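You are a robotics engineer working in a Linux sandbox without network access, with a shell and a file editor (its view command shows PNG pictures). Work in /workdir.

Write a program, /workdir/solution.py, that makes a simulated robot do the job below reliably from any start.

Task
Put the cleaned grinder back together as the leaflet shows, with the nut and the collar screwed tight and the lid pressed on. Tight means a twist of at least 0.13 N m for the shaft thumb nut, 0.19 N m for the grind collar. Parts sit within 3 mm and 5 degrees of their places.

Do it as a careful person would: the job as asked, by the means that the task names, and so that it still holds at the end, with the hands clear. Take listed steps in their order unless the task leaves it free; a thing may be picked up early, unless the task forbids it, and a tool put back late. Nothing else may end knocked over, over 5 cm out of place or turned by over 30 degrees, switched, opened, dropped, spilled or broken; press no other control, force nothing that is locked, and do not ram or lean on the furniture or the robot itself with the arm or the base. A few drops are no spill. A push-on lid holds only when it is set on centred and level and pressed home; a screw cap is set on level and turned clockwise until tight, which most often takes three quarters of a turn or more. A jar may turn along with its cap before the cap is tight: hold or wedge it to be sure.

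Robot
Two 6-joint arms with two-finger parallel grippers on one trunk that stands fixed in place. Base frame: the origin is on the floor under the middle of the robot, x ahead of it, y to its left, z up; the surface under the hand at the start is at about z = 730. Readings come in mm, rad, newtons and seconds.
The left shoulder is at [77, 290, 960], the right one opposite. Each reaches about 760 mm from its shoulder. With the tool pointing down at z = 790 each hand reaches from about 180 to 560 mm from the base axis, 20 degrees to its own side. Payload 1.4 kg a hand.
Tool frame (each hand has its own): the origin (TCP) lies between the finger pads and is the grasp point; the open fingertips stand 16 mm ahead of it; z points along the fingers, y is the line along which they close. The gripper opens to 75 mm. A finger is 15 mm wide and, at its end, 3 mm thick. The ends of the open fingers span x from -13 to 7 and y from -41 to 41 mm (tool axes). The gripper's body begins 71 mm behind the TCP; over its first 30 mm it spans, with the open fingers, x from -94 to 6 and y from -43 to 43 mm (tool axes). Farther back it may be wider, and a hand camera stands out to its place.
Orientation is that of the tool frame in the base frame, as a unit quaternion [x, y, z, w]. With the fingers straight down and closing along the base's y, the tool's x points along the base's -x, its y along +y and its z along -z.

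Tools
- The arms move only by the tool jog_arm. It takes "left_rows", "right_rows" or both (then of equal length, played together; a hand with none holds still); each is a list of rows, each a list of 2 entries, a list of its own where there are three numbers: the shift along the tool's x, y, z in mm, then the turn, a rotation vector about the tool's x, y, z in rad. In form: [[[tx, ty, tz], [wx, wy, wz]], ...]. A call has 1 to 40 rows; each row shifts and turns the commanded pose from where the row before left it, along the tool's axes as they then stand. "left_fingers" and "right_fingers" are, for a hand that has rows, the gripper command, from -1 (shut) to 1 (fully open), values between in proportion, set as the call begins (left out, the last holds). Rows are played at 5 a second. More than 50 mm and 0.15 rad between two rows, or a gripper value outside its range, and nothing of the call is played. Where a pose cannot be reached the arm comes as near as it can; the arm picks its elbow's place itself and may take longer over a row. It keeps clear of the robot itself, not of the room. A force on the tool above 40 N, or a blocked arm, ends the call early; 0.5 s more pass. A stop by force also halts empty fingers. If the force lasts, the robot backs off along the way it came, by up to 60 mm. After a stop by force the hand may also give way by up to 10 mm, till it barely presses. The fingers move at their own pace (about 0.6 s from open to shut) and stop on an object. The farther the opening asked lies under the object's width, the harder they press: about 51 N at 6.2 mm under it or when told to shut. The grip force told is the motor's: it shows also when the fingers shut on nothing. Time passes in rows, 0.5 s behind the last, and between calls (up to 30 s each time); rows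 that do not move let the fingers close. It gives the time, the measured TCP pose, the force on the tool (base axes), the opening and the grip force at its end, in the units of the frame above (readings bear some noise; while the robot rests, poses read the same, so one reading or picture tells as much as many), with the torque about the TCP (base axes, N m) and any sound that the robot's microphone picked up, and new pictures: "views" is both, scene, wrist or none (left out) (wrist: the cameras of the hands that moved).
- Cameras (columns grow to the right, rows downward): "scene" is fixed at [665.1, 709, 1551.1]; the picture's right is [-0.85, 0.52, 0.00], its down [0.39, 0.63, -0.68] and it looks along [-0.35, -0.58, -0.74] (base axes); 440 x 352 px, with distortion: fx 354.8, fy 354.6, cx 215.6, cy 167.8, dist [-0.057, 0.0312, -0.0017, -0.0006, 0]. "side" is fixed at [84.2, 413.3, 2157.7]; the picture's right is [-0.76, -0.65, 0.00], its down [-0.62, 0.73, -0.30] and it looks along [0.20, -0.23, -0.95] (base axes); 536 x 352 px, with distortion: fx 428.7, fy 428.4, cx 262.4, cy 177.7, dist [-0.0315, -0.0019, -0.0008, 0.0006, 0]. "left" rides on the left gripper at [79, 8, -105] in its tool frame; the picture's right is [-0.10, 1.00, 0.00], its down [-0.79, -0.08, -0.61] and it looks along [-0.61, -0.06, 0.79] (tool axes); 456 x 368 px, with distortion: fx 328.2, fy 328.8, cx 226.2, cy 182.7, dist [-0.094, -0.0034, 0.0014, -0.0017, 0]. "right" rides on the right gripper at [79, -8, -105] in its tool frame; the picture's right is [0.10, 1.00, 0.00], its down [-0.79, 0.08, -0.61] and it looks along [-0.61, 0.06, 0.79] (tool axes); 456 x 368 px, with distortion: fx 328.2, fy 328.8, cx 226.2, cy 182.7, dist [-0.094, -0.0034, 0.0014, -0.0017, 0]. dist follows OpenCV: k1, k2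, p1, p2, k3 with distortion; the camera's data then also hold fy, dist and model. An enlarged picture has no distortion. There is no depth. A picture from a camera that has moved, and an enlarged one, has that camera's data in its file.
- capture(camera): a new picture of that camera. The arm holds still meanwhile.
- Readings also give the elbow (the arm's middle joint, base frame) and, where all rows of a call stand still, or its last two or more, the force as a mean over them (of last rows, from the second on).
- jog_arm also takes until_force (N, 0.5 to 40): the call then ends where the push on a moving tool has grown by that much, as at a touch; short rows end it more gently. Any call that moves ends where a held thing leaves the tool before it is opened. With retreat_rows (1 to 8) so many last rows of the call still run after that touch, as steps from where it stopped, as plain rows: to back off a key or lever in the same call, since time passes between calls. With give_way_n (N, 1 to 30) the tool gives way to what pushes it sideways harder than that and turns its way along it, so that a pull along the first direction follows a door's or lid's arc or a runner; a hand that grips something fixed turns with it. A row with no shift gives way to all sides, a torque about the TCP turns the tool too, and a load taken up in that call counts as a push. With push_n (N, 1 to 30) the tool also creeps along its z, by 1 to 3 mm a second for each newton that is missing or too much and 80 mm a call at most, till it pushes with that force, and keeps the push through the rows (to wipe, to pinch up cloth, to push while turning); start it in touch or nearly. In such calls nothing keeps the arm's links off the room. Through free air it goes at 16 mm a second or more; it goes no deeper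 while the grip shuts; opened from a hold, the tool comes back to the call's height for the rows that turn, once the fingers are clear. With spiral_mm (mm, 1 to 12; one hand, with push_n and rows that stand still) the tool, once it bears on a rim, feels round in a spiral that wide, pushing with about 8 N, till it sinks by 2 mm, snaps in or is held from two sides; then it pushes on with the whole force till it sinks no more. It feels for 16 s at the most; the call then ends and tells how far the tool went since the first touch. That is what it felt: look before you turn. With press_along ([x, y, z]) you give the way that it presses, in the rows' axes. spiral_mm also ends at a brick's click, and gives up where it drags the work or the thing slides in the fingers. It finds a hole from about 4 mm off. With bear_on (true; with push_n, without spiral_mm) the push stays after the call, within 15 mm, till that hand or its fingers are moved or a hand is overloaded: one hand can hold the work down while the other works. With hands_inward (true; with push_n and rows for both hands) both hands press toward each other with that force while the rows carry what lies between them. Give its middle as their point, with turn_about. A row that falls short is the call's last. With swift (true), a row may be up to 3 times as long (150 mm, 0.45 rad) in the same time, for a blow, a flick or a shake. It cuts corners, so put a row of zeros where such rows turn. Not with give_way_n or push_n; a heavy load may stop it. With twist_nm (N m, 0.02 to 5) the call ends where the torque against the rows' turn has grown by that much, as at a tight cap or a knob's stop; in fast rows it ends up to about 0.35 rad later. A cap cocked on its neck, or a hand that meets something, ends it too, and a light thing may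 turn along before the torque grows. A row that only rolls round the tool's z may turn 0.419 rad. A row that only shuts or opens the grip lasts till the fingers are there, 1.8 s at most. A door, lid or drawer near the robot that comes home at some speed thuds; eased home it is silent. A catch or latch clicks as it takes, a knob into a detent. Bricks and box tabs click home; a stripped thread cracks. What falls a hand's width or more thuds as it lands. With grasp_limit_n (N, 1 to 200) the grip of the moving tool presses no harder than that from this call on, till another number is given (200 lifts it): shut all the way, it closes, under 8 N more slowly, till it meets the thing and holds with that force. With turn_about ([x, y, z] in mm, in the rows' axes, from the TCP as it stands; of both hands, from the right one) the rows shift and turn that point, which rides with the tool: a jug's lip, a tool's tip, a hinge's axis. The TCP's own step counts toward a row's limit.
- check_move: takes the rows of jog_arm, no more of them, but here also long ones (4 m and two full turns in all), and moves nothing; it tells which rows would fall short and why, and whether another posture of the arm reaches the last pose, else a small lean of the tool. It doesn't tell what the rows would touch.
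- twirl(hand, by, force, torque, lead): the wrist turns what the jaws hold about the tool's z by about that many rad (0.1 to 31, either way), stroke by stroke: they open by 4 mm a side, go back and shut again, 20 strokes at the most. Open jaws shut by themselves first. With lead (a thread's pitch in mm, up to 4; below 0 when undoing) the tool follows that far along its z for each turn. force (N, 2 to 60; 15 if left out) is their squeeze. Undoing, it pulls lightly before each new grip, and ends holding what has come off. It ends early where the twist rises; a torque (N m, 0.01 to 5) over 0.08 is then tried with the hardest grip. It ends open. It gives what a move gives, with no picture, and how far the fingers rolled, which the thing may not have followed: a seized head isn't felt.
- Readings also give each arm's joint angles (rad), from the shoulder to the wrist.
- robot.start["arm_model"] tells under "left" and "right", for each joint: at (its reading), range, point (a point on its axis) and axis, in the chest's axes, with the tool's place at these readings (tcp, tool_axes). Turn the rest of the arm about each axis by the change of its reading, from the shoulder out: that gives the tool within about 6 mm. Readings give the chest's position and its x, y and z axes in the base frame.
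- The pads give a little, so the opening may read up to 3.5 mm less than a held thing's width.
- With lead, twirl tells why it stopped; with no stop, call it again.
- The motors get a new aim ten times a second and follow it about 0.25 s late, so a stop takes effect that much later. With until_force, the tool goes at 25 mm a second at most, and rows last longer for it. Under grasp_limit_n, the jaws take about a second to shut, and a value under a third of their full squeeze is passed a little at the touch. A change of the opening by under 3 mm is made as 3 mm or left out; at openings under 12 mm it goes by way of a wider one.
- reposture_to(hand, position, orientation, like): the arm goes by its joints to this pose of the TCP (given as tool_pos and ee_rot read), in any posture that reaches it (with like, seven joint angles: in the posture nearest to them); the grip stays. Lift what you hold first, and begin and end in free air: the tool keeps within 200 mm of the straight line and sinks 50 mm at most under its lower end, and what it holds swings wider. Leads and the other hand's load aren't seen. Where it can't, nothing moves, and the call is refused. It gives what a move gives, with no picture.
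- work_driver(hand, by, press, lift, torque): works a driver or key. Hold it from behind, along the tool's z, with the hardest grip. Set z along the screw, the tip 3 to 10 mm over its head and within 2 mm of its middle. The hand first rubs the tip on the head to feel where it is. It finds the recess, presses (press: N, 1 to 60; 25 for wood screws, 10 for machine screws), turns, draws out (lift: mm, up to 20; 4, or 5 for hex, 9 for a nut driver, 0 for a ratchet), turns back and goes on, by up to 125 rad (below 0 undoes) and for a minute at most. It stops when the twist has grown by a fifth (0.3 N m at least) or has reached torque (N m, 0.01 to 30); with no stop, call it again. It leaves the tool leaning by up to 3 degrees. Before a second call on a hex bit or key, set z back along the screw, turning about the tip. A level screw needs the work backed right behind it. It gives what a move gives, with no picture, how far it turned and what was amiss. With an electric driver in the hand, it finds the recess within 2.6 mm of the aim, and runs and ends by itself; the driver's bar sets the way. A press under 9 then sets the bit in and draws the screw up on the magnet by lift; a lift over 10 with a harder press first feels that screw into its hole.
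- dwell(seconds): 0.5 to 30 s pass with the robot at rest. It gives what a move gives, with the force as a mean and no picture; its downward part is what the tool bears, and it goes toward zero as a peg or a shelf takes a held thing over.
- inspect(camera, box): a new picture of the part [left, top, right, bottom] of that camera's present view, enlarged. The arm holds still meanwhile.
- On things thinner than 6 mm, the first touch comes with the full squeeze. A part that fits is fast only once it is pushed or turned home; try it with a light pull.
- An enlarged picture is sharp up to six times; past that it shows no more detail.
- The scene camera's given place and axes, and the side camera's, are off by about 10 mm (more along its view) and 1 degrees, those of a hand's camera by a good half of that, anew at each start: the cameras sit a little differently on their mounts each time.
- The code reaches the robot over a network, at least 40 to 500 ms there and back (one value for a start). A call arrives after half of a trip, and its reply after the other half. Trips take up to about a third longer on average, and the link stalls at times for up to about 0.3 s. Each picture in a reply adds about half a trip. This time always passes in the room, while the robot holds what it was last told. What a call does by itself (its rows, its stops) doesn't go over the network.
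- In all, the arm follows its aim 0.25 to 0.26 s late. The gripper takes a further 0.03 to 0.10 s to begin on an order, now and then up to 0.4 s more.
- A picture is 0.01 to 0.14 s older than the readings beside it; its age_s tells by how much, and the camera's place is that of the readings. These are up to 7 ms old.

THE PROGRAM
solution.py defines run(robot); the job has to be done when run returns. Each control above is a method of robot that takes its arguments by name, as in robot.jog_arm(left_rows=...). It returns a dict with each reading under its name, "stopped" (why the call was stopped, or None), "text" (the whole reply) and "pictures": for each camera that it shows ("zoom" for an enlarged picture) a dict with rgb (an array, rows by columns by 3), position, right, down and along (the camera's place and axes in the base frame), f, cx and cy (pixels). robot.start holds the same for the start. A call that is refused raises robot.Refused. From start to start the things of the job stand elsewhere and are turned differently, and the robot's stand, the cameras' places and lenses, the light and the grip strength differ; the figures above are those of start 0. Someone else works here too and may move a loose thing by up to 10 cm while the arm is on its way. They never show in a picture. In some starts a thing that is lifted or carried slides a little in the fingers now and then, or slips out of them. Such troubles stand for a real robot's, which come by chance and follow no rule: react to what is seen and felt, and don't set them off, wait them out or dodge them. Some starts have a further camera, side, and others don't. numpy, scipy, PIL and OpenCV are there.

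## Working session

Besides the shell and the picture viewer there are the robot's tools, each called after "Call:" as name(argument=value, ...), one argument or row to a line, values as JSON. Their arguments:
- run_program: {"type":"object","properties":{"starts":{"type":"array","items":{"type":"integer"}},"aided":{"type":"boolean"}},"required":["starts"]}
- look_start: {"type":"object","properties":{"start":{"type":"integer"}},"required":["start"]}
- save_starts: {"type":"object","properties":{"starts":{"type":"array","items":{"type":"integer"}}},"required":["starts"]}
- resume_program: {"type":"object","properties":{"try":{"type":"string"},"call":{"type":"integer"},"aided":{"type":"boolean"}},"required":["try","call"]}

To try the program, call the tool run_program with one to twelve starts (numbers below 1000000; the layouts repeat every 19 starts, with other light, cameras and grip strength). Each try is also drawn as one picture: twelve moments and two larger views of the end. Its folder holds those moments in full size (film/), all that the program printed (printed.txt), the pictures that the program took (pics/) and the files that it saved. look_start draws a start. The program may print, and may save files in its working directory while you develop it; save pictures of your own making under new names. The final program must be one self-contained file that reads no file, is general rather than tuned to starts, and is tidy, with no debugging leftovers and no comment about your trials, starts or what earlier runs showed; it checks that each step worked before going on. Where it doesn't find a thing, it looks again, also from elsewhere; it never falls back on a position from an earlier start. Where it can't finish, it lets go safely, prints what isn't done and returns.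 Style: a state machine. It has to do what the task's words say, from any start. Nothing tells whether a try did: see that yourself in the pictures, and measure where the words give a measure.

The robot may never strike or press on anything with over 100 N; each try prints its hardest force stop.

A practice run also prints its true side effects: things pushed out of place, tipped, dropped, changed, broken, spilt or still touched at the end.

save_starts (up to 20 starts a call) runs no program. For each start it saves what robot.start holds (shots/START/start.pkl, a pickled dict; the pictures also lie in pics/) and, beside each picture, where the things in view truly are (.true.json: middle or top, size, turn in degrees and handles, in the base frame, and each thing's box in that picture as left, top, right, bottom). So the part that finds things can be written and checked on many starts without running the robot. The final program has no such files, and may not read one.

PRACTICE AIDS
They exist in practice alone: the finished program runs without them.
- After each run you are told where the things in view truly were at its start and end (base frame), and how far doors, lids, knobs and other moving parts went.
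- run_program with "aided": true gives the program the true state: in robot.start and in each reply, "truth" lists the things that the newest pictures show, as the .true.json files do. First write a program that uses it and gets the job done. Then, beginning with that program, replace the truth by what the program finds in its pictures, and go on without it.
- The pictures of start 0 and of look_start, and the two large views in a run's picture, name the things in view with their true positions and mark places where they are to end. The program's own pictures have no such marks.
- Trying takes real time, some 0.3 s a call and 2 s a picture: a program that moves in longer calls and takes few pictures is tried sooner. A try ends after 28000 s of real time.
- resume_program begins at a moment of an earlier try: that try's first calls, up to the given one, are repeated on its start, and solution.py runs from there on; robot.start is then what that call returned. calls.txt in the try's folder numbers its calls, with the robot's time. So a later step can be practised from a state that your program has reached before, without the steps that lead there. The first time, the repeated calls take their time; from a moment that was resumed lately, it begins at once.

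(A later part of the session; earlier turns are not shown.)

```bash
cd /workdir; cat src/f_arm.py src/g_room.py
```

```text
# ---------------------------------------------------------------- the arms

class Setback(Exception):
    """A step did not work out; the state machine decides what to do next."""


def probes(shape):
    """Points on a shape's edges, as balls without size."""
    points = shape.points[::max(1, len(shape.points) // 150)]
    return np.c_[points, np.zeros(len(points))]


def moved(frame, balls):
    return np.c_[apply(frame, balls[:, :3]), balls[:, 3]]


class Arm:
    """One arm: where its hand truly is, and how it is moved.

    `q` are the joint angles as read.  The errors between them and the true pose are the stand's
    shift and turn, an offset for each joint, the sag of four joints, and a drift for the rest.
    """

    DRIFT = np.array([0.8, 0.8, 0.8, 0.002, 0.002, 0.002])
    ERRORS = np.r_[8, 8, 5, 0.015, 0.015, 0.01, 0.002, 0.01, 0.01, 0.05, 0.05, 0.05, 5e-4, 5e-4, 0.005, 0.006, DRIFT]
    SAG = (0.0006, 0.0003, 0.006, 0.015)
    STIFFNESS = np.array([80, 80, 80, 10, 10, 10])
    MASSES = np.array([1.47, 0.98, 0.47, 0.4, 0.7])
    LAG = np.array([2, 4, 5, 3, 3, 3]) * 1e-3
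    WIND_UP = np.array([24, 48, 36, 36, 36, 36]) * 1e-3
    GIRTH = [45] * 10 + [55, 48]
    RUN_UP = 22.0

    def __init__(self, robot, side, belief):
        self.robot, self.side, self.belief = robot, side, belief
        self.chain = Chain(robot.start["arm_model"][side], np.round(robot.start["chest position"]))
        self.span = belief.add(np.r_[np.zeros(12), self.SAG, np.zeros(6)], self.ERRORS)
        self.told = self.aim = self.told_in(robot.start)
        self.adrift, self.load, self.play, self.bias, self.played = True, None, 0.0, np.zeros(3), 0
        self.read(robot.start)
        belief.constrain(self.jacobian()[:3], apply(inverse(self.frame), self.told[:3, 3]), [5] * 3)
        outward = np.sign(self.chain.base[1])
        self.home = hand_down(self.chain.base * (1, 1, 0) + (300, 130 * outward, 1000), 0.4 * outward, 15 * DEG)
        self.lens = robot.start["pictures"][side]
        mount = inverse(self.told) @ camera_frame(self.lens)
        self.camera = Thing(belief, "camera", mount, (3.6, 3.6, 7.7, 0.007, 0.007, 0.007), self)
        self.fingers = Thing(belief, "fingers", np.eye(4), (0.1, 0.1, 0.1, 0.002, 0.002, 0.002), self)

    def told_in(self, reply):
        return pose(Rotation.from_quat(reply[f"{self.side}_ee_rot"]).as_matrix(), reply[f"{self.side}_tool_pos"])

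    def read(self, reply):
        self.angles = reply[f"{self.side}_joint angles"]
        self.gap = float(reply[f"{self.side}_finger_gap"])
        self.torque = np.array(reply[f"{self.side}_wrist_torque"])
        self.note(self.told_in(reply))

    def note(self, told):
        distance, angle = gap_between(self.told, told)
        if distance + 250 * angle > 0.3:
            self.belief.fade(slice(self.span.stop - 6, self.span.stop),
                             math.exp(-(distance + 250 * angle + 2) / 120), self.DRIFT)
        self.told = told
        self.q, aimed = self.chain.solve(told), self.chain.solve(self.aim)
        if self.q is None:
            self.q = np.array(self.angles)[Chain.JOINTS]
        if aimed is not None and not self.adrift:
            self.play = -0.002 * np.clip((aimed[0] - self.q[0]) / 0.003, -1, 1)

    # The error model

    def weights(self, q):
        """Torques of gravity on the four joints that sag."""
        points, axes, tool = self.chain.links(q)
        wrist = apply(tool, self.chain.wrist)
        centres = np.array([(points[1] + points[2]) / 2, 0.55 * points[2] + 0.45 * points[3],
                            (points[3] + wrist) / 2, wrist, apply(tool, (-44, 0, -100))])
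        arms = [self.MASSES[j - 1:] @ (centres[j - 1:] - points[j]) for j in range(1, 5)]
        return (np.cross(arms, -9.81e-3 * UP) * axes[1:5]).sum(axis=1)

    def bend(self, q):
        errors = self.belief.mean[self.span]
        return errors[6:12] + np.r_[self.play, errors[12:16] * self.weights(q), 0]

    def ends(self):
        """The errors before and behind the joints, as poses."""
        errors, base = self.belief.mean[self.span], self.chain.base
        return shift(*base) @ twist(errors[:6]) @ shift(*-base), twist(errors[16:])

    def frame_at(self, q):
        stand, drift = self.ends()
        return stand @ self.chain.forward(q + self.bend(q)) @ drift

    @property
    def frame(self):
        return self.frame_at(self.q)

    def joints_for(self, frame):
        """The readings at which the hand truly has this pose; None out of reach."""
        stand, drift = self.ends()
        true = self.chain.solve(inverse(stand) @ frame @ inverse(drift))
        return None if true is None else true - self.bend(true - self.belief.mean[self.span][6:12])

    def jacobian(self):
        points, axes, tool = self.chain.links(self.q + self.bend(self.q))
        joints = adjoint(inverse(tool)) @ np.c_[np.cross(points, axes), axes].T
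        result = np.zeros((6, len(self.belief.mean)))
        result[:, self.span] = np.c_[adjoint(inverse(tool) @ shift(*self.chain.base)), joints,
                                     joints[:, 1:5] * self.weights(self.q), np.eye(6)]
        return result

    def balls(self, q, gap=None, frame=None):
        """The arm as balls (x, y, z, radius): coarse and as read, or, given a gap, with the true hand in detail."""
        points, _, tool = self.chain.links(q)
        frame = tool if gap is None else frame
        links = np.vstack([np.linspace(points[1], points[2], 6), np.linspace(points[2], points[3], 6)[1:], points[4]])
        hand = COARSE_HAND if gap is None else hand_balls(round(gap))
        return np.vstack([np.c_[links, self.GIRTH], moved(frame, hand)])

    def load_balls(self):
        return moved(self.load.local, probes(self.load.shape)) if self.load else None

    # Moving

    def rows(self, aims):
        """Rows of jog_arm through these commanded poses, and the pose after each."""
        rows, poses = [], [self.aim]
        for aim in aims:
            start = poses[-1]
            distance, angle = gap_between(start, aim)
            count = max(1, math.ceil(distance / 48), math.ceil(angle / 0.145))
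            for k in range(count):
                poses.append(between(start, aim, (k + 1) / count))
                step = untwist(inverse(poses[-2]) @ poses[-1])
                rows.append([step[:3].tolist(), step[3:].tolist()])
        return rows, poses[1:]

    def jog(self, aims, gap=None, **options):
        """Play commanded poses.  Returns the last reply; `adrift` tells that the aim is no longer known."""
        rows, poses = self.rows(aims)
        self.played += len(rows)
        if gap is not None:
            options[f"{self.side}_fingers"] = float(np.clip(gap / 37.5 - 1, -1, 1))
        for i in range(0, len(rows), 40):
            reply = self.robot.jog_arm(**{f"{self.side}_rows": rows[i:i + 40]}, **options)
            cut_short = bool(reply["stopped"]) or "out of reach" in reply["text"]
            self.aim = poses[:i + 40][-1]
            self.adrift = self.adrift or cut_short or "push_n" in options
            self.read(reply)
            if cut_short or "push_n" in options:
                self.aim = self.told
                break
        return reply

    def follow(self, path, gap=None, **options):
        """Play joint angles; a move that is cut short is a setback."""
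        reply = self.jog([self.chain.forward(q) for q in path], gap, **options)
        if reply["stopped"] or "out of reach" in reply["text"]:
            raise Setback(f"the {self.side} arm was stopped: {reply['stopped'] or 'out of reach'}")

    def paced(self, path):
        """A closely spaced path thinned to rows as long as allowed, slowing toward both ends."""
        path = np.vstack([self.q, path])
        poses = [self.chain.forward(q) for q in path]
        lengths = np.cumsum([0] + [max(np.divide(gap_between(a, b), (46, 0.14))) for a, b in zip(poses, poses[1:])])
        marks = np.cumsum(np.r_[0.5, np.ones(math.ceil(lengths[-1] + 0.1) - 1), 0.4, 0.15, 0])
        return np.array([np.interp(marks * lengths[-1] / marks[-1], lengths, joint) for joint in path.T]).T

    def objection(self, path):
        """Why the robot would not go through these joint angles; empty if it would."""
        poses = [self.aim] + [self.chain.forward(q) for q in path[::math.ceil(len(path) / 40)]]
        steps = [untwist(inverse(a) @ b) for a, b in zip(poses, poses[1:])]
        try:
            reply = self.robot.check_move(**{f"{self.side}_rows": [[s[:3].tolist(), s[3:].tolist()] for s in steps]})
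        except self.robot.Refused:
            return ""
        return reply.get(f"{self.side} hand would fall short") or ""

    def regain(self):
        """In free air: make sure of the commanded pose, which is lost at a stop and creeps over many rows."""
        if self.adrift or self.played > 150:
            self.aim = self.told if self.adrift else self.aim
            try:
                self.read(self.robot.reposture_to(
                    hand=self.side, position=self.aim[:3, 3].tolist(), like=list(self.angles),
                    orientation=Rotation.from_matrix(self.aim[:3, :3]).as_quat().tolist()))
                self.adrift, self.played = False, 0
            except self.robot.Refused:
                pass

    def grip(self, gap, force=200):
        self.jog([self.aim], gap, grasp_limit_n=force)

    def line(self, goal, way, heights):
        """Joint angles for poses that lie back from a goal by these heights."""
        path = [self.joints_for(shift(*(np.asarray(way) * height)) @ goal) for height in heights]
        if min(self.chain.slack(q) for q in path) < 0:
            raise Setback(f"the {self.side} arm cannot reach there")

    def glide(self, goal, way, gain, **options):
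        """Come in to a pose against the direction `way`, with each joint turning one way so that its lag repeats.

        What the hand misses by is made up for in the next glide.
        """
        shares = np.array([0.5, 1, 1, 0.7, 0.4, 0.15, 0, 0, 0])
        path = self.line(shift(*self.bias) @ goal, way, self.RUN_UP * np.array([0.7, 1, 1, 0.85, 0.7, 0.5, 0.3, 0.12, 0]))
        signs = np.where(path[-1] - path[1] > -2e-3, 1, -1)
        extra = signs * np.maximum(self.WIND_UP - signs * (path[-1] - path[1]), 0)
        self.follow(path - shares[:, None] * extra + signs * self.LAG, **options)
        self.bias = np.clip(self.bias + gain * np.clip(goal[:3, 3] - self.frame[:3, 3], -4, 4), -6, 6)

    def advance(self, goal, step=3.0, **options):
        """Go straight on to a pose near by, keeping the lag that the joints have."""
        count = math.ceil(gap_between(self.frame, goal)[0] / step)
        offset = goal[:3, 3] - self.frame[:3, 3]
        path = self.line(self.frame, offset, np.arange(count + 1) / count)
        self.follow(path[1:] - path[0] + self.chain.solve(self.aim), **options)

    def settle(self, goal, gaps, within):
        """Bring an empty hand to a pose near by.  Going from one gap to the other shakes the joints free of friction."""
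        for _ in range(4):
            aim = shift(*self.bias) @ goal
            count = math.ceil(gap_between(self.frame, aim)[0] / 8 + 0.01)
            self.follow(self.line(aim, self.frame[:3, 3] - aim[:3, 3], np.arange(count)[::-1] / count), gaps[0])
            self.grip(gaps[1])
            miss = goal[:3, 3] - self.frame[:3, 3]
            if norm(miss @ goal[:3, :3] * (1, 0.5, 1)) < within:
                break
            self.bias = np.clip(self.bias + 0.5 * miss, -5, 5)
            within *= 1.15

    def line_up(self, goal, way, height, within, look=lambda: None, **options):
        """Come to rest at a height over goal(), at most `within` to its side, with the joints ready to go on."""
        looked = None
        for gain in (0.8, 0.5, 0.4, 0.4):
            self.glide(shift(*(height * way)) @ goal(), way, gain, **options)
            if looked is None or gap_between(looked, self.frame)[0] > 3:
                looked = self.frame
                look()
            if norm(np.cross(goal()[:3, 3] - self.frame[:3, 3], way)) < within:
                break
            within *= 1.25

    def slide(self, offset, step=10.0, gap=None, **options):
        """Move straight by an offset in the base frame."""
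        count = math.ceil(norm(offset) / step)
        path = self.line(self.frame, offset, np.arange(1, count + 1) / count)
        self.follow(path + self.LAG * np.clip((path[-1] - self.q) / 0.01, -1, 1), gap, **options)

    def withdraw(self, way, length):
        """Move away in a direction, drawing the hand back as well where the reach is short."""
        for back in (0, 0.7, 2, 10):
            offset = length * unit(way - back * self.frame[:3, 2])
            if self.chain.slack(self.joints_for(shift(*offset) @ self.frame)) > 0:
                return self.slide(offset)

    def wiggle(self, goal, radius, force):
        """Press with a force at a pose while circling ever wider about its upright, and come back to it."""
        shares = np.r_[np.linspace(0.3, 1, 18), np.linspace(1, 0, 9), 0]
        angles = RANDOM.uniform(0, TURN) + np.arange(len(shares)) * 0.8
        offsets = radius * shares[:, None] * np.c_[np.cos(angles), np.sin(angles), 0 * angles]
        lean = self.lean(PAD, force)
        self.follow([self.line(goal, offset, [1])[0] + lean for offset in offsets])

    def lean(self, point, force):
        """How far the joints are told to go on so that a point of the hand presses with a force."""
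        points, axes, _ = self.chain.links(self.q)
        torques = (np.cross(apply(self.told, point) - points, force) * axes).sum(axis=1) / 1000
        return torques * (1 / self.STIFFNESS + np.r_[0, self.SAG, 0])


# ---------------------------------------------------------------- keeping clear

class Room:
    """What one arm has to keep clear of: the table, the things, the robot's trunk and the other arm."""

    MARGIN = 14.0

    def __init__(self, arm, placed, other=None):
        """`placed` are (shape, pose) pairs, `other` the balls of the other arm."""
        self.arm, self.other = arm, other
        self.solids = [(shape, inverse(frame)) for shape, frame in placed]
        corners = np.array([apply(frame, list(itertools.product(*zip(shape.low, shape.high)))) for shape, frame in placed])
        self.lows, self.highs = corners.reshape(-1, 8, 3).min(axis=1), corners.reshape(-1, 8, 3).max(axis=1)

    def spaces(self, frames, balls, cap=MARGIN):
        """For each pose, the least distance from balls carried there to the table and the things."""
        frames = np.reshape(frames, (-1, 4, 4))
        points = (balls[:, :3] @ frames[:, :3, :3].transpose(0, 2, 1) + frames[:, None, :3, 3]).reshape(-1, 3)
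        radii = np.tile(balls[:, 3], len(frames))
        least = np.minimum(points[:, 2] - radii - TABLE, cap)
        low, high = (points.T - radii).min(axis=1) - cap, (points.T + radii).max(axis=1) + cap
        for i in np.nonzero(((self.lows < high) & (self.highs > low)).all(axis=1))[0]:
            shape, back = self.solids[i]
            least = np.minimum(least, shape.distance(apply(back, points), cap + radii) - radii)
        return least.reshape(len(frames), -1).min(axis=1)

    def from_robot(self, q):
        """The least distance from the robot's stand and from the other arm."""
        balls = self.arm.balls(q)[6:]
        least = (SHAPES["trunk"].distance(balls[:, :3], 120) - balls[:, 3]).min() + 6
        if self.other is not None:
            least = min(least, (cdist(balls[:, :3], self.other[:, :3]) - balls[:, 3:] - self.other[:, 3]).min())
        return float(least)

    def clearance(self, q, gap, load=None, cap=MARGIN, frame=None):
        """The room round the arm at these joint angles; `load` are the balls of what it holds."""
        frame = self.arm.frame_at(q) if frame is None else frame
        balls = self.arm.balls(q, gap, frame)
        if load is not None:
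            balls = np.vstack([balls, moved(frame, load)])
        return min(self.spaces(np.eye(4), balls, cap)[0], self.from_robot(q))

    def at(self, frame, gap, load=None, cap=MARGIN, slack=0.04):
        """The room round the arm with the hand at a pose; far below zero out of reach."""
        q = self.arm.joints_for(frame)
        return self.clearance(q, gap, load, cap, frame) if self.arm.chain.slack(q) > slack else -100.0

    def routes(self, goal, gap, load=None):
        """Clear ways from where the arm is to a goal, as closely spaced joint angles; the plainest first."""
        chain, start = self.arm.chain, self.arm.q
        ends = [(chain.forward(q)[:3, 3], self.clearance(q, gap, load)) for q in (start, goal)]

        def steps(a, b):
            return np.linspace(a, b, 2 + int(np.abs((b - a) * (30, 30, 25, 17, 14, 10)).max()))[1:]

        def free(q):
            place = chain.forward(q)[:3, 3]
            need = min([self.MARGIN] + [room + 0.15 * norm(place - end) for end, room in ends]) - 1.5
            return chain.slack(q) > 0 and self.clearance(q, gap, load) >= need

        def raised(q, by):
            if not by:
                return q
            tool = chain.forward(q)
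            inward = unit(np.r_[(chain.base - tool[:3, 3])[:2], 0])
            tries = [chain.solve(shift(*(by * (UP + k * inward))) @ tool) for k in (0, 0.4, 0.8)]
            return next((q for q in tries if chain.slack(q) > 0.02), q - by / 450 * np.array([0, 1, 0, 0, 0, 0]))

        rises = sorted(itertools.product((0, 40, 90, 150, 220, 290), repeat=2), key=sum)
        ways = itertools.chain(
            ([raised(start, a), raised(goal, b)] for a, b in rises),
            ([raised(start, a), raised((start + goal) / 2, 150) + RANDOM.normal(0, 0.3, 6), raised(goal, b)]
             for a, b in RANDOM.choice((0, 40, 90, 150), (80, 2))))
        tested = {}
        for way in ways:
            legs = [(a, b) for a, b in zip([start, *way], [*way, goal]) if a is not b]
            for a, b in legs:
                key = a.tobytes() + b.tobytes()
                if key not in tested:
                    tested[key] = all(free(q) for q in RANDOM.permutation(steps(a, b)))
                if not tested[key]:
                    break
            else:
                yield np.vstack([steps(a, b) for a, b in legs])
```

```bash
cd /workdir; cat src/h_bench.py
```

```text
# ---------------------------------------------------------------- the bench: looking and travelling

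class Bench:
    """Both arms, the things on the table, and what the hand cameras tell about them.

    While things are missing, the arms stay above them: `unknown` is how far they may rise over the board.
    """

    SHARPEST = 6.5

    def __init__(self, robot):
        self.robot, self.belief = robot, Belief()
        self.arms = [Arm(robot, side, self.belief) for side in ("left", "right")]
        self.things, self.unknown = [], 0
        for arm in self.arms:
            self.calibrate(arm, robot.start["pictures"][arm.side])

    def other(self, arm):
        return self.arms[1 - self.arms.index(arm)]

    def add(self, kind, frame, spread):
        self.things.append(Thing(self.belief, kind, frame, spread))
        return self.things[-1]

    def room(self, arm, skip=(), also=(), alone=False):
        other = self.other(arm)
        placed = [(thing.shape, thing.frame) for thing in self.things if thing is not arm.load and thing not in skip]
        if self.unknown:
            placed.append((SHAPES["unseen"], shift(z=BOARD + self.unknown)))
        return Room(arm, placed + list(also), None if alone else other.balls(other.q))

    def go(self, arm, frame, gap=None):
        """Bring the hand to a pose through free air.  Tells whether there was a way."""
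        arm.regain()
        goal, room = arm.joints_for(frame), self.room(arm)
        if arm.chain.slack(goal) < 0:
            raise Setback(f"the {arm.side} arm cannot reach there")
        for path in itertools.islice(room.routes(goal, max(gap or 0, arm.gap), arm.load_balls()), 0, 24, 3):
            path = arm.paced(path)
            if min(room.from_robot(q) for q in path) > 32 or not arm.objection(path):
                arm.bias = np.zeros(3)
                arm.follow(path, gap)
                return True
        return False

    def park(self, arm):
        return gap_between(arm.frame, arm.home)[0] > 30 and self.go(arm, arm.home)

    def travel(self, arm, frame, gap=None):
        """Bring the hand to a pose; the other arm makes way if it has to."""
        goal = arm.joints_for(frame)
        if goal is not None and self.room(arm).from_robot(goal) < min(30, self.room(arm, alone=True).from_robot(goal)):
            self.park(self.other(arm))
        if not (self.go(arm, frame, gap) or self.park(self.other(arm)) and self.go(arm, frame, gap)):
            raise Setback(f"no clear way for the {arm.side} arm")

    # Pictures

    def snap(self, arm, points=None, spare=0.0):
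        """A picture from a hand, enlarged so that it just holds these points with some millimetres to spare."""
        lens = arm.lens
        size, middle = np.array(lens["rgb"].shape[1::-1]), np.array([lens["cx"], lens["cy"]])
        box = np.r_[0, 0, size]
        if points is not None:
            local = apply(inverse(arm.camera.frame), points)
            depth = max(float(np.median(local[:, 2])), 50.0)
            flat = np.clip(local[:, :2] / np.maximum(local[:, 2:], 20), -0.8, 0.8)
            uv = middle + lens["f"] * flat * (1 + lens["dist"][0] * (flat ** 2).sum(axis=1, keepdims=True))
            low, high = uv.min(axis=0) - spare * lens["f"] / depth, uv.max(axis=0) + spare * lens["f"] / depth
            low, high = np.clip(low, 0, size), np.clip(high, 0, size)
            half = size / 2 * min(1, max(((high - low) / size).max(), lens["f"] / depth / self.SHARPEST, 1 / 6))
            centre = np.clip((low + high) / 2, half, size - half)
            box = np.r_[centre - half, centre + half]
        picture = self.robot.inspect(camera=arm.side, box=np.round(box).astype(int).tolist())["pictures"]["zoom"]
        arm.note(camera_frame(picture) @ inverse(arm.camera.anchor))
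        return View(picture, arm.camera.frame)

    def panorama(self, arm):
        """All that a hand's camera sees, twice as sharp: four enlarged pictures put together."""
        lens = arm.lens
        size = np.array(lens["rgb"].shape[1::-1])
        whole = dict(f=2 * lens["f"], cx=2 * lens["cx"], cy=2 * lens["cy"], rgb=np.zeros((*2 * size[::-1], 3), np.uint8))
        for corner in itertools.product((0, 0.48), repeat=2):
            box = np.r_[size * corner, size * np.add(corner, 0.52)]
            tile = self.robot.inspect(camera=arm.side, box=np.round(box).astype(int).tolist())["pictures"]["zoom"]
            scale = whole["f"] / tile["f"]
            warp = np.array([(scale, 0, whole["cx"] - scale * tile["cx"]), (0, scale, whole["cy"] - scale * tile["cy"])])
            layer = cv2.warpAffine(np.maximum(tile["rgb"], 1), warp, tuple(2 * size), None, cv2.INTER_CUBIC,
                                   cv2.BORDER_REPLICATE)
            inside = cv2.warpAffine(np.ones(size[::-1], np.uint8), warp, tuple(2 * size), None, cv2.INTER_NEAREST) > 0
            shared = inside & (whole["rgb"][..., 1] > 40)
            gain = np.median(whole["rgb"][shared] / np.maximum(layer[shared], 1), axis=0) if shared.sum() > 500 else 1
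            whole["rgb"][inside] = np.clip(layer[inside] * gain, 0, 255)
        arm.note(camera_frame(tile) @ inverse(arm.camera.anchor))
        return View({**tile, **whole}, arm.camera.frame)

    def covers(self, but=None, hands=None):
        """What may hide a thing, as (shape, pose, margin)."""
        things = [(thing.shape, thing.frame, 0.3) for thing in self.things if thing is not but and thing.kind != "board"]
        hands = [(hand_shape(round(arm.gap)), arm.frame, 0.8) for arm in (self.arms if hands is None else hands)]
        return things + hands + [(SHAPES["trunk"], np.eye(4), 2.0)]

    def fit(self, view, camera, thing, shape=None, covers=None, sketch=None):
        """Find a thing near where it is expected and take that in; a sketch of its outline may lead the way.

        Returns the fit; False if it is not found, None if it does not show from there.
        """
        view.frame = camera.frame
        shape, frame = shape or thing.shape, thing.frame
        covers = self.covers(thing) if covers is None else covers
        points = view.edges(shape, frame, covers)[0]
        if len(points) < 12:
            return None
        centre, size = points.mean(axis=0), 2 * norm(points.std(axis=0))
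        ray = centre - apply(inverse(frame), view.eye)
        noise = variance([0.1] * 3 + [0.001 + 0.25 / size] * 3, centre)
        noise[:3, :3] += np.outer(ray, ray) * (0.003 if thing.kind in ("body", "fingers") else 0.004 + 0.2 / size) ** 2
        frame, cov = thing.apparent(ray), self.belief.doubt(thing, camera, ray) + noise
        there = adjoint(shift(*-centre))[:3]
        there, along = there @ cov @ there.T, unit(ray)
        across = np.eye(3) - np.outer(along, along)
        reach, depth = 3 * math.sqrt(np.linalg.eigvalsh(across @ there @ across)[-1]), math.sqrt(along @ there @ along)
        depths = (0, -1.3 * depth, 1.3 * depth) if depth * size * view.scale(frame[:3, 3]) ** 2 > 4 * view.f else (0,)
        guesses = [frame @ shift(*(along * d)) @ turn for d in depths
                   for turn in variants(shape, cov, centre * (0, 0, 1) if shape.period < TURN else centre)]
        starts, stiffness = [frame], np.linalg.inv(cov)
        if sketch:
            starts += [refine(sketch, shape, frame, stiffness, frame, covers, (first, 14, 8, 4, 2.5)).frame for first in (20, 45)]
        elif reach * view.scale(apply(frame, centre)) > 4 or len(guesses) > 1:
            guesses = [guesses[i] for i in RANDOM.permutation(len(guesses))[:150]]
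            starts += search(view, shape, guesses, reach, covers, keep=3 + len(guesses) // 15)
        fits = [refine(view, shape, start, stiffness, frame, covers) for start in starts]
        misses = [untwist(inverse(frame) @ fit.frame) for fit in fits]
        merits = [fit.score - 0.004 * miss @ stiffness @ miss for fit, miss in zip(fits, misses)]
        best = fits[int(np.argmax(merits))]
        if max(merits) < max(0.38 if thing.kind == "spring" else 0.45, 0.16 + 2 / math.sqrt(best.count + 1)):
            return False
        self.belief.observe(thing, camera, ray, inverse(view.frame) @ best.frame, best.info, noise)
        return best

    def calibrate(self, arm, picture):
        """Learn where the camera sits from the fingers that it sees."""
        return self.fit(View(picture), arm.camera, arm.fingers, hand_shape(round(arm.gap, 1)), ())

    def sight(self, arm, things, points=None, spare=6.0):
        """Look at things, and tell for each whether it was found."""
        if points is None:
            points = np.vstack([apply(thing.frame, thing.shape.points) for thing in things])
        spread = max(math.sqrt(np.diag(self.belief.doubt(thing, arm.camera))[:3].max()) for thing in things)
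        view = self.snap(arm, points, spare + 2.5 * spread)
        return [self.fit(view, arm.camera, thing) for thing in things]

    def showing(self, points, eye, but=None, hands=()):
        """The share of these points that no thing and none of these hands hides from a place."""
        return 1 - hidden_by(self.covers(but, hands), points, eye).mean()

    def in_sight(self, arm, thing):
        """Whether enough of a thing should show to a hand's camera."""
        points = apply(thing.frame, probes(thing.shape)[::3, :3])
        local = apply(inverse(arm.camera.frame), points)
        inside = (np.abs(local[:, :2]) < local[:, 2:] * (0.66, 0.53)).all(axis=1)
        return inside.mean() > 0.5 and inside.mean() * self.showing(points[inside], arm.camera.frame[:3, 3], thing, self.arms) > 0.35

    def viewpoint(self, arm, point, distances, merit, pitches=(15, 0, 30, 42, -15), apart=24):
        """The best clear pose with the camera on a point, a little below the fingertips; merit(eye) is 0 to 1."""
        room, radial = self.room(arm), heading(point - arm.chain.base)
        choices = sorted((0.12 * i + 0.04 * k + 0.1 * abs(yaw), distance, pitch, radial + yaw)
                         for i, distance in enumerate(distances) for k, pitch in enumerate(pitches)
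                         for yaw in np.arange(-90, 91, 15) * DEG)
        best, most = None, -0.3
        for cost, distance, pitch, yaw in choices:
            if 1 - cost <= most:
                break
            frame = hand_down(point, yaw, pitch * DEG) @ shift(*-apply(arm.camera.local, distance * unit((0, -0.2, 1))))
            if room.at(frame, arm.gap, arm.load_balls(), 25) >= 24 and room.from_robot(arm.joints_for(frame)) > apart:
                worth = merit(apply(frame, arm.camera.local[:3, 3]))
                if worth > 0.2 and worth - cost > most:
                    best, most = frame, worth - cost
        return best

    def visit(self, arm, thing, distances=(190, 250, 330)):
        """Go where a thing shows well, and look at it."""
        points = apply(thing.frame, probes(thing.shape)[::4, :3])
        frame = self.viewpoint(arm, thing.middle, distances, lambda eye: self.showing(points, eye, thing))
        if frame is None:
            return None
        self.travel(arm, frame)
        return self.sight(arm, [thing])[0]
```

```bash
cd /workdir; cat src/i_skills.py
```

```text
# ---------------------------------------------------------------- taking and seating parts

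@dataclass
class Recipe:
    """How a part is held and where it belongs, in the grinder body's frame."""

    width: float
    pads: tuple
    seat: tuple
    guide: float
    drop: float = 1.0
    force: float = 200
    turns: int = 24
    rest: float = 0.0
    wall: float = 0.0
    noses: tuple = (0.0,)
    pitch: float = 15.0
    room: float = 0.7


RECIPES = {
    "cup": Recipe(53, (48, 52), (89.9, 0, 24), 3, force=25, wall=24.6),
    "chute": Recipe(21.5, (33, 30, 36), (84.7, 0, 89.4), 14, turns=1),
    "sweeper": Recipe(17.2, (9.6, 10.4, 11.2), (0, 0, 130), 44, 15),
    "cone": Recipe(30, (6, 8, 10), (0, 0, 142), 32, 10),
    "spacer": Recipe(16, (2.5, 4, 5), (0, 0, 159), 15, 6),
    "nut": Recipe(18, (6, 8), (0, 0, 163), 11, rest=7.2),
    "spring": Recipe(9, (13.5,), (35, 0, 130), 9.2, 6.3, 20, noses=(3, 0), pitch=38, room=1.2),
    "carrier": Recipe(58, (20, 21.5), (0, 0, 135.5), 14.5, 4, turns=3),
    "ring": Recipe(47, (17.5, 19), (0, 0, 142.6), 17.1, 7),
    "collar": Recipe(57, (36, 40), (0, 0, 141.5), 8.5, rest=5.1),
    "guard": Recipe(12.4, (22, 26), (0, 0, 167.7), 18.8, 8),
    "hopper": Recipe(57, (26, 30), (0, 0, 179.5), 7),
    "bellows": Recipe(56, (26, 30), (0, 0, 209.5), 6, force=10),
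    "lid": Recipe(57, (12.5, 14), (0, 0, 240.5), 7),
}
CHUTE_GRIP, WALL_GRIP = -14.0, 4.0


class Lost(Setback):
    """A thing is not where it was."""

    def __init__(self, thing):
        super().__init__(f"the {thing.kind} is not where it was")
        self.thing = thing


@dataclass
class Grasp:
    """A way to take a part: the hand's pose in the part's frame, and how far the fingers open for it."""

    arm: Arm
    local: np.ndarray
    width: float
    opening: float
    cost: float


def way_out(frame):
    """The direction nearest to straight up in which open fingers leave what is between them."""
    return unit(UP - frame[2, 1] * frame[:3, 1])


class Fitter(Bench):
    """The hands' skills."""

    HOVER = 45.0

    def seats(self, part):
        """The poses, in the body's frame, in which a part is in its place."""
        recipe = RECIPES[part.kind]
        places = [recipe.seat]
        if part.kind == "spring":
            places = [apply(spin(z=slot), recipe.seat) for slot in SLOTS]
            others = [thing.local[:3, 3] for thing in self.things if thing.holder is self.body and thing is not part]
            places = [place for place in places if all(norm(place - other) > 10 for other in others)]
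        first = SLOTS[0] if part.kind == "carrier" else 0
        return [shift(*place) @ spin(z=first + k * TURN / recipe.turns) for place in places for k in range(recipe.turns)]

    def best_seat(self, arm, part, local, width, room, strict):
        """For a hand that holds a part so: (cost, seat, height of letting go), or None.  A plan has to be strict."""
        recipe, body = RECIPES[part.kind], self.body.frame
        drops = recipe.rest + np.linspace(0, recipe.drop, 4)
        heights = np.r_[drops, drops[-1] + 4, drops[-1] + 9, recipe.guide + 4]
        top = recipe.guide + 5 + arm.RUN_UP
        seats, costs = [], []
        for seat in self.seats(part):
            q = arm.joints_for(body @ seat @ shift(z=top) @ local)
            slack = arm.chain.slack(q)
            if slack > (0.09 if strict else 0.03):
                seats.append(seat)
                costs.append(0.4 * abs(q[5]) + 0.4 * abs(q[4] - math.pi / 2) + 5 * max(0, 0.16 - slack))
        if not seats:
            return None
        frames = body @ np.array(seats)[:, None] @ np.array([shift(z=height) for height in heights]) @ local
        spaces = room.spaces(frames, hand_balls(round(width + 5)), 4).reshape(len(seats), -1)
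        spaces = np.minimum.accumulate(spaces[:, ::-1], axis=1)[:, :-5:-1]
        totals = np.c_[costs] + 0.15 * (4 - spaces) + 1.5 * np.maximum(0, recipe.room + 1 - spaces) + 0.05 * (drops - drops[0])
        totals[spaces < recipe.room - (0 if strict else 1.5)] = np.inf
        for i in np.argsort(totals.min(axis=1)):
            k = totals[i].argmin()
            if totals[i, k] < np.inf and min(room.at(body @ seats[i] @ shift(z=h) @ local, width + 5, cap=4, slack=0.02)
                                             for h in (drops[k], top)) > min(spaces[i, k], 3) - 0.1:
                return totals[i, k], seats[i], drops[k]
        return None

    def grasps(self, arm, part):
        """Ways of taking a part that the arm can reach, as (cost, key, pose in the part's frame, width), cheapest first."""
        recipe, frame, found = RECIPES[part.kind], part.frame, []
        along = CHUTE_GRIP if part.kind == "chute" else 0
        yaws = (0, math.pi) if part.kind == "chute" else np.arange(24) * TURN / 24
        sides = {0, recipe.wall, -recipe.wall}
        spots = enumerate(itertools.product(recipe.pads, recipe.noses))
        for (k, (pad, nose)), side, yaw, pitch in itertools.product(spots, sides, yaws, range(-45, 70, 5)):
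            local = shift(x=along) @ spin(z=yaw) @ hand_down((0, side, pad), 0, pitch * DEG) @ shift(*-PAD) @ shift(x=-nose)
            if (frame @ local)[2, 2] < -0.45:
                q = arm.joints_for(frame @ local)
                slack = arm.chain.slack(q)
                if slack > 0.05:
                    cost = 0.5 * k + bool(side) + abs(pitch - recipe.pitch) / 25 + 0.3 * abs(q[5]) + 4 * max(0, 0.2 - slack)
                    key = k, side, pitch, round(wrap(yaw, TURN / recipe.turns), 2)
                    found.append((cost, key, local, WALL_GRIP if side else recipe.width))
        return sorted(found, key=lambda item: item[0])

    def permitted(self, room, goal):
        """Near its stand the robot itself is asked whether the hand may come down to a pose."""
        path = room.arm.line(goal, way_out(goal), (self.HOVER, 20, -2))
        return min(map(room.from_robot, path)) > 22 or "robot's body" not in room.arm.objection(path)

    def plan_grasp(self, part, arms, onward, costs):
        """The best way to take a part; onward(arm, local, width) is the cost of what follows, None if it cannot be done.

        Such costs are kept in `costs` for the next time.
        """
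        frame, best = part.frame, None
        rooms = {arm: self.room(arm, alone=True) for arm in arms}
        for cost, key, local, width, arm in sorted(((*way, arm) for arm in arms for way in self.grasps(arm, part)),
                                                   key=lambda way: way[0]):
            if best and cost > best.cost - 0.4:
                break
            known = costs.get((arm, key), 0)
            if known is None or best and cost + known > best.cost:
                continue
            goal = frame @ local
            way = [shift(*(height * way_out(goal))) @ goal for height in (0, 8, 18, 30, self.HOVER + 5)]
            for extra, spare in ((0, 14), (0.5, 8)):
                opening = min(75, width + spare)
                space = rooms[arm].spaces(way, hand_balls(round(opening)), 4).min()
                if space > 0.5 and (arm, key) not in costs:
                    costs[arm, key] = onward(arm, local, width)
                if space > 0.5 and costs[arm, key] is not None:
                    total = cost + extra + 0.25 * (4 - space) + costs[arm, key]
                    if ((not best or total < best.cost) and min(rooms[arm].at(end, opening) for end in way[::4]) > 0.5
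                            and self.permitted(rooms[arm], goal)):
                        best = Grasp(arm, local, width, opening, total)
                if space > 1.5 or space < -6:
                    break
        return best

    def plan_for_seat(self, part):
        """A function that tells the best way for some arms to take a part straight to its place."""
        rooms, costs = {arm: self.room(arm, [part], alone=True) for arm in self.arms}, {}

        def onward(arm, local, width):
            best = self.best_seat(arm, part, local, width, rooms[arm], True)
            return best and best[0]

        return lambda arms: self.plan_grasp(part, arms, onward, costs)

    def take(self, part, plan):
        """Pick a part up from where it lies; plan(arms) gives the grasp.  Returns the arm that holds it."""
        recipe, grasp = RECIPES[part.kind], plan(self.arms)
        for look in range(3):
            if not grasp:
                raise Setback(f"no way to take the {part.kind}")
            arm, goal = grasp.arm, part.frame @ grasp.local
            hover = shift(*(self.HOVER * way_out(goal))) @ goal
            distance, angle = gap_between(arm.frame, hover)
            if look and distance < 12 and angle < 0.1:
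                break
            self.travel(arm, hover, grasp.opening)
            if self.in_sight(arm, part) and not self.sight(arm, [part])[0]:
                raise Lost(part)
            grasp = plan([arm])
        goal = part.frame @ grasp.local
        way = way_out(goal)
        clear = (apply(part.frame, part.shape.points) @ way).max() - apply(goal, PAD) @ way + 11
        snug = grasp.width + 5
        arm.settle(shift(*(clear * way)) @ goal, (max(grasp.opening - 10, 0), grasp.opening), 1.6)
        if grasp.width < 25 and self.in_sight(arm, part) and not self.sight(arm, [part])[0]:
            raise Lost(part)
        arm.settle(part.frame @ grasp.local, (grasp.opening, snug), 1.0 + 0.02 * grasp.width)
        arm.grip(0, recipe.force)
        if abs(arm.gap - grasp.width + 1) > min(4, 0.6 * grasp.width):
            raise Setback(f"the fingers missed the {part.kind}")
        self.hold(arm, part, grasp)
        arm.slide(30 * way)
        return arm

    def hold(self, arm, part, grasp):
        """The fingers have shut on a part: it has come to their middle."""
        arm.load = part
        axis = np.array([CHUTE_GRIP if part.kind == "chute" else 0, 0, apply(grasp.local, PAD)[2]])
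        unsure = angle_between(part.frame[:3, 2], UP) > 0.1 or grasp.width == WALL_GRIP
        part.hand_over(arm, (0.4, 0.4, 0.3, 0.03, 0.03, 0.06) * np.array(3 if unsure else 1), axis)
        across = np.r_[part.local[1, :3], 0, 0, 0]
        self.belief.rewrite(part.span, np.eye(len(self.belief.mean))[part.span], 9 * np.outer(across, across))
        jacobian = np.array([part.local[1, :3] @ adjoint(shift(*-axis))[:3], np.r_[0, 0, 0, np.cross(UP, across[:3])]])
        miss = apply(inverse(grasp.local), axis)[1] - apply(part.local, axis)[1], -part.local[1, 2]
        self.belief.constrain(jacobian @ part.jacobian_from(arm), np.array(miss), (0.2 + 0.6 * unsure, 0.02))

    def see_held(self, arm, part):
        """Look at a held part and the body; it is sought more widely if it has slid in the fingers."""
        if not self.compare(arm, part):
            part.loosen((2.5, 2.5, 3, 0.2, 0.2, 0.3), apply(inverse(part.local), PAD))
            if not self.compare(arm, part):
                raise Setback(f"the {part.kind} is not in the fingers as it was")

    def post_watcher(self, arm, part):
        """Bring the other hand's camera where it sees a held part from the side.  Returns that arm, or None."""
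        watcher, middle = self.other(arm), part.middle
        points = apply(part.frame, probes(part.shape)[::3, :3])

        def merit(eye):
            angle = angle_between(eye - middle, arm.camera.frame[:3, 3] - middle)
            return min(1, 1.25 * self.showing(points, eye, part, [arm])) ** 1.5 * min(1, math.sin(angle) / 0.75)

        local = apply(inverse(watcher.camera.frame), middle)
        if (150 < local[2] < 340 and angle_between(local, (0, -0.2, 1)) < 0.25 and merit(watcher.camera.frame[:3, 3]) > 0.7
                and self.room(watcher).from_robot(watcher.q) > 30):
            return watcher
        frame = self.viewpoint(watcher, middle, (250, 300, 350), merit, (25, 35, 12, 45), 45)
        return watcher if frame is not None and self.go(watcher, frame, 75) else None

    def compare(self, arm, part):
        """Look at a part and the body in one picture.  Tells whether the part was found."""
        seat = apply(self.body.frame, RECIPES[part.kind].seat if part.kind in ("cup", "chute") else (0, 0, 135))
        around = seat + 42 * np.array([(1, 0, 0), (-1, 0, 0), (0, 1, 0), (0, -1, 0), (0, 0, -0.4)])
        points = np.vstack([apply(part.frame, part.shape.points), around])
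        body, found = self.sight(arm, [self.body, part], points, 3)
        return found if body or not self.refind_body(arm) else self.sight(arm, [self.body, part], points, 3)[1]

    def refind_body(self, arm):
        """The body may have been pushed or turned: seek it more widely."""
        slant = angle_between(self.body.frame[:3, 2], UP)
        self.body.loosen((8, 8, 0.3 + 20 * slant, 0.002 + slant / 5, 0.002 + slant / 5, 0.15), (25, 0, 0))
        return self.sight(arm, [self.body])[0]

    def offset(self, part, seat):
        """A part's place relative to a seat, and its tilt."""
        relative = inverse(self.body.frame @ seat) @ part.frame
        return relative[:3, 3], angle_between(relative[:3, 2], UP)

    def insert(self, arm, part):
        """Bring a held part down into its place, or onto its thread.  Returns the seat."""
        recipe, clear = RECIPES[part.kind], RECIPES[part.kind].guide + 3
        way = self.body.frame[:3, 2]

        def goal():
            return self.body.frame @ seat @ inverse(part.local)

        for look in range(3):
            best = self.best_seat(arm, part, inverse(part.local), arm.gap + 1, self.room(arm, alone=True), False)
            if not best:
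                raise Setback(f"the {part.kind} cannot be seated as it is held")
            _, seat, drop = best
            hover = shift(*((clear + arm.RUN_UP) * way)) @ goal()
            distance, angle = gap_between(arm.frame, hover)
            if look and distance < 12 and angle < 0.1:
                break
            self.travel(arm, hover)
            self.see_held(arm, part)
        watcher = self.post_watcher(arm, part)

        def look():
            return [self.compare(camera, part) for camera in (arm, watcher) if camera]

        def height():
            return self.offset(part, seat)[0][2]

        def astray():
            return norm(self.offset(part, seat)[0][:2])

        for attempt in range(6):
            arm.line_up(goal, way, clear, 0.8, look)
            for level in sorted({max(recipe.guide - 3.5, drop - 1), max(recipe.guide - 8, drop - 1), drop - 1})[::-1]:
                arm.advance(shift(*(level * way)) @ goal(), 2 if level > recipe.guide - 9 else 4)
                for _ in range(2):
                    if height() > max(level + 1.2, drop + 0.8) and astray() < 5:
                        arm.wiggle(shift(*((height() - 1) * way)) @ goal(), min(3 + 0.4 * attempt, 0.4 * recipe.width), -1.5 * way)
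                if height() > level + 3 or astray() > 5:
                    break
            part.loosen((0.5, 0.5, 1, 0.04, 0.04, 0.03), apply(inverse(part.local), PAD))
            look()
            if height() < recipe.rest + recipe.drop + 1.5 and astray() < min(2.8, recipe.width / 6):
                return seat
            arm.slide(max(clear + 4 - height(), 5) * way, 5)
        raise Setback(f"the {part.kind} does not go in")

    def let_go(self, arm, way, rise):
        arm.follow([arm.q])
        arm.grip(max(arm.gap + 6, 13))
        arm.load = None
        arm.withdraw(way, rise)
```

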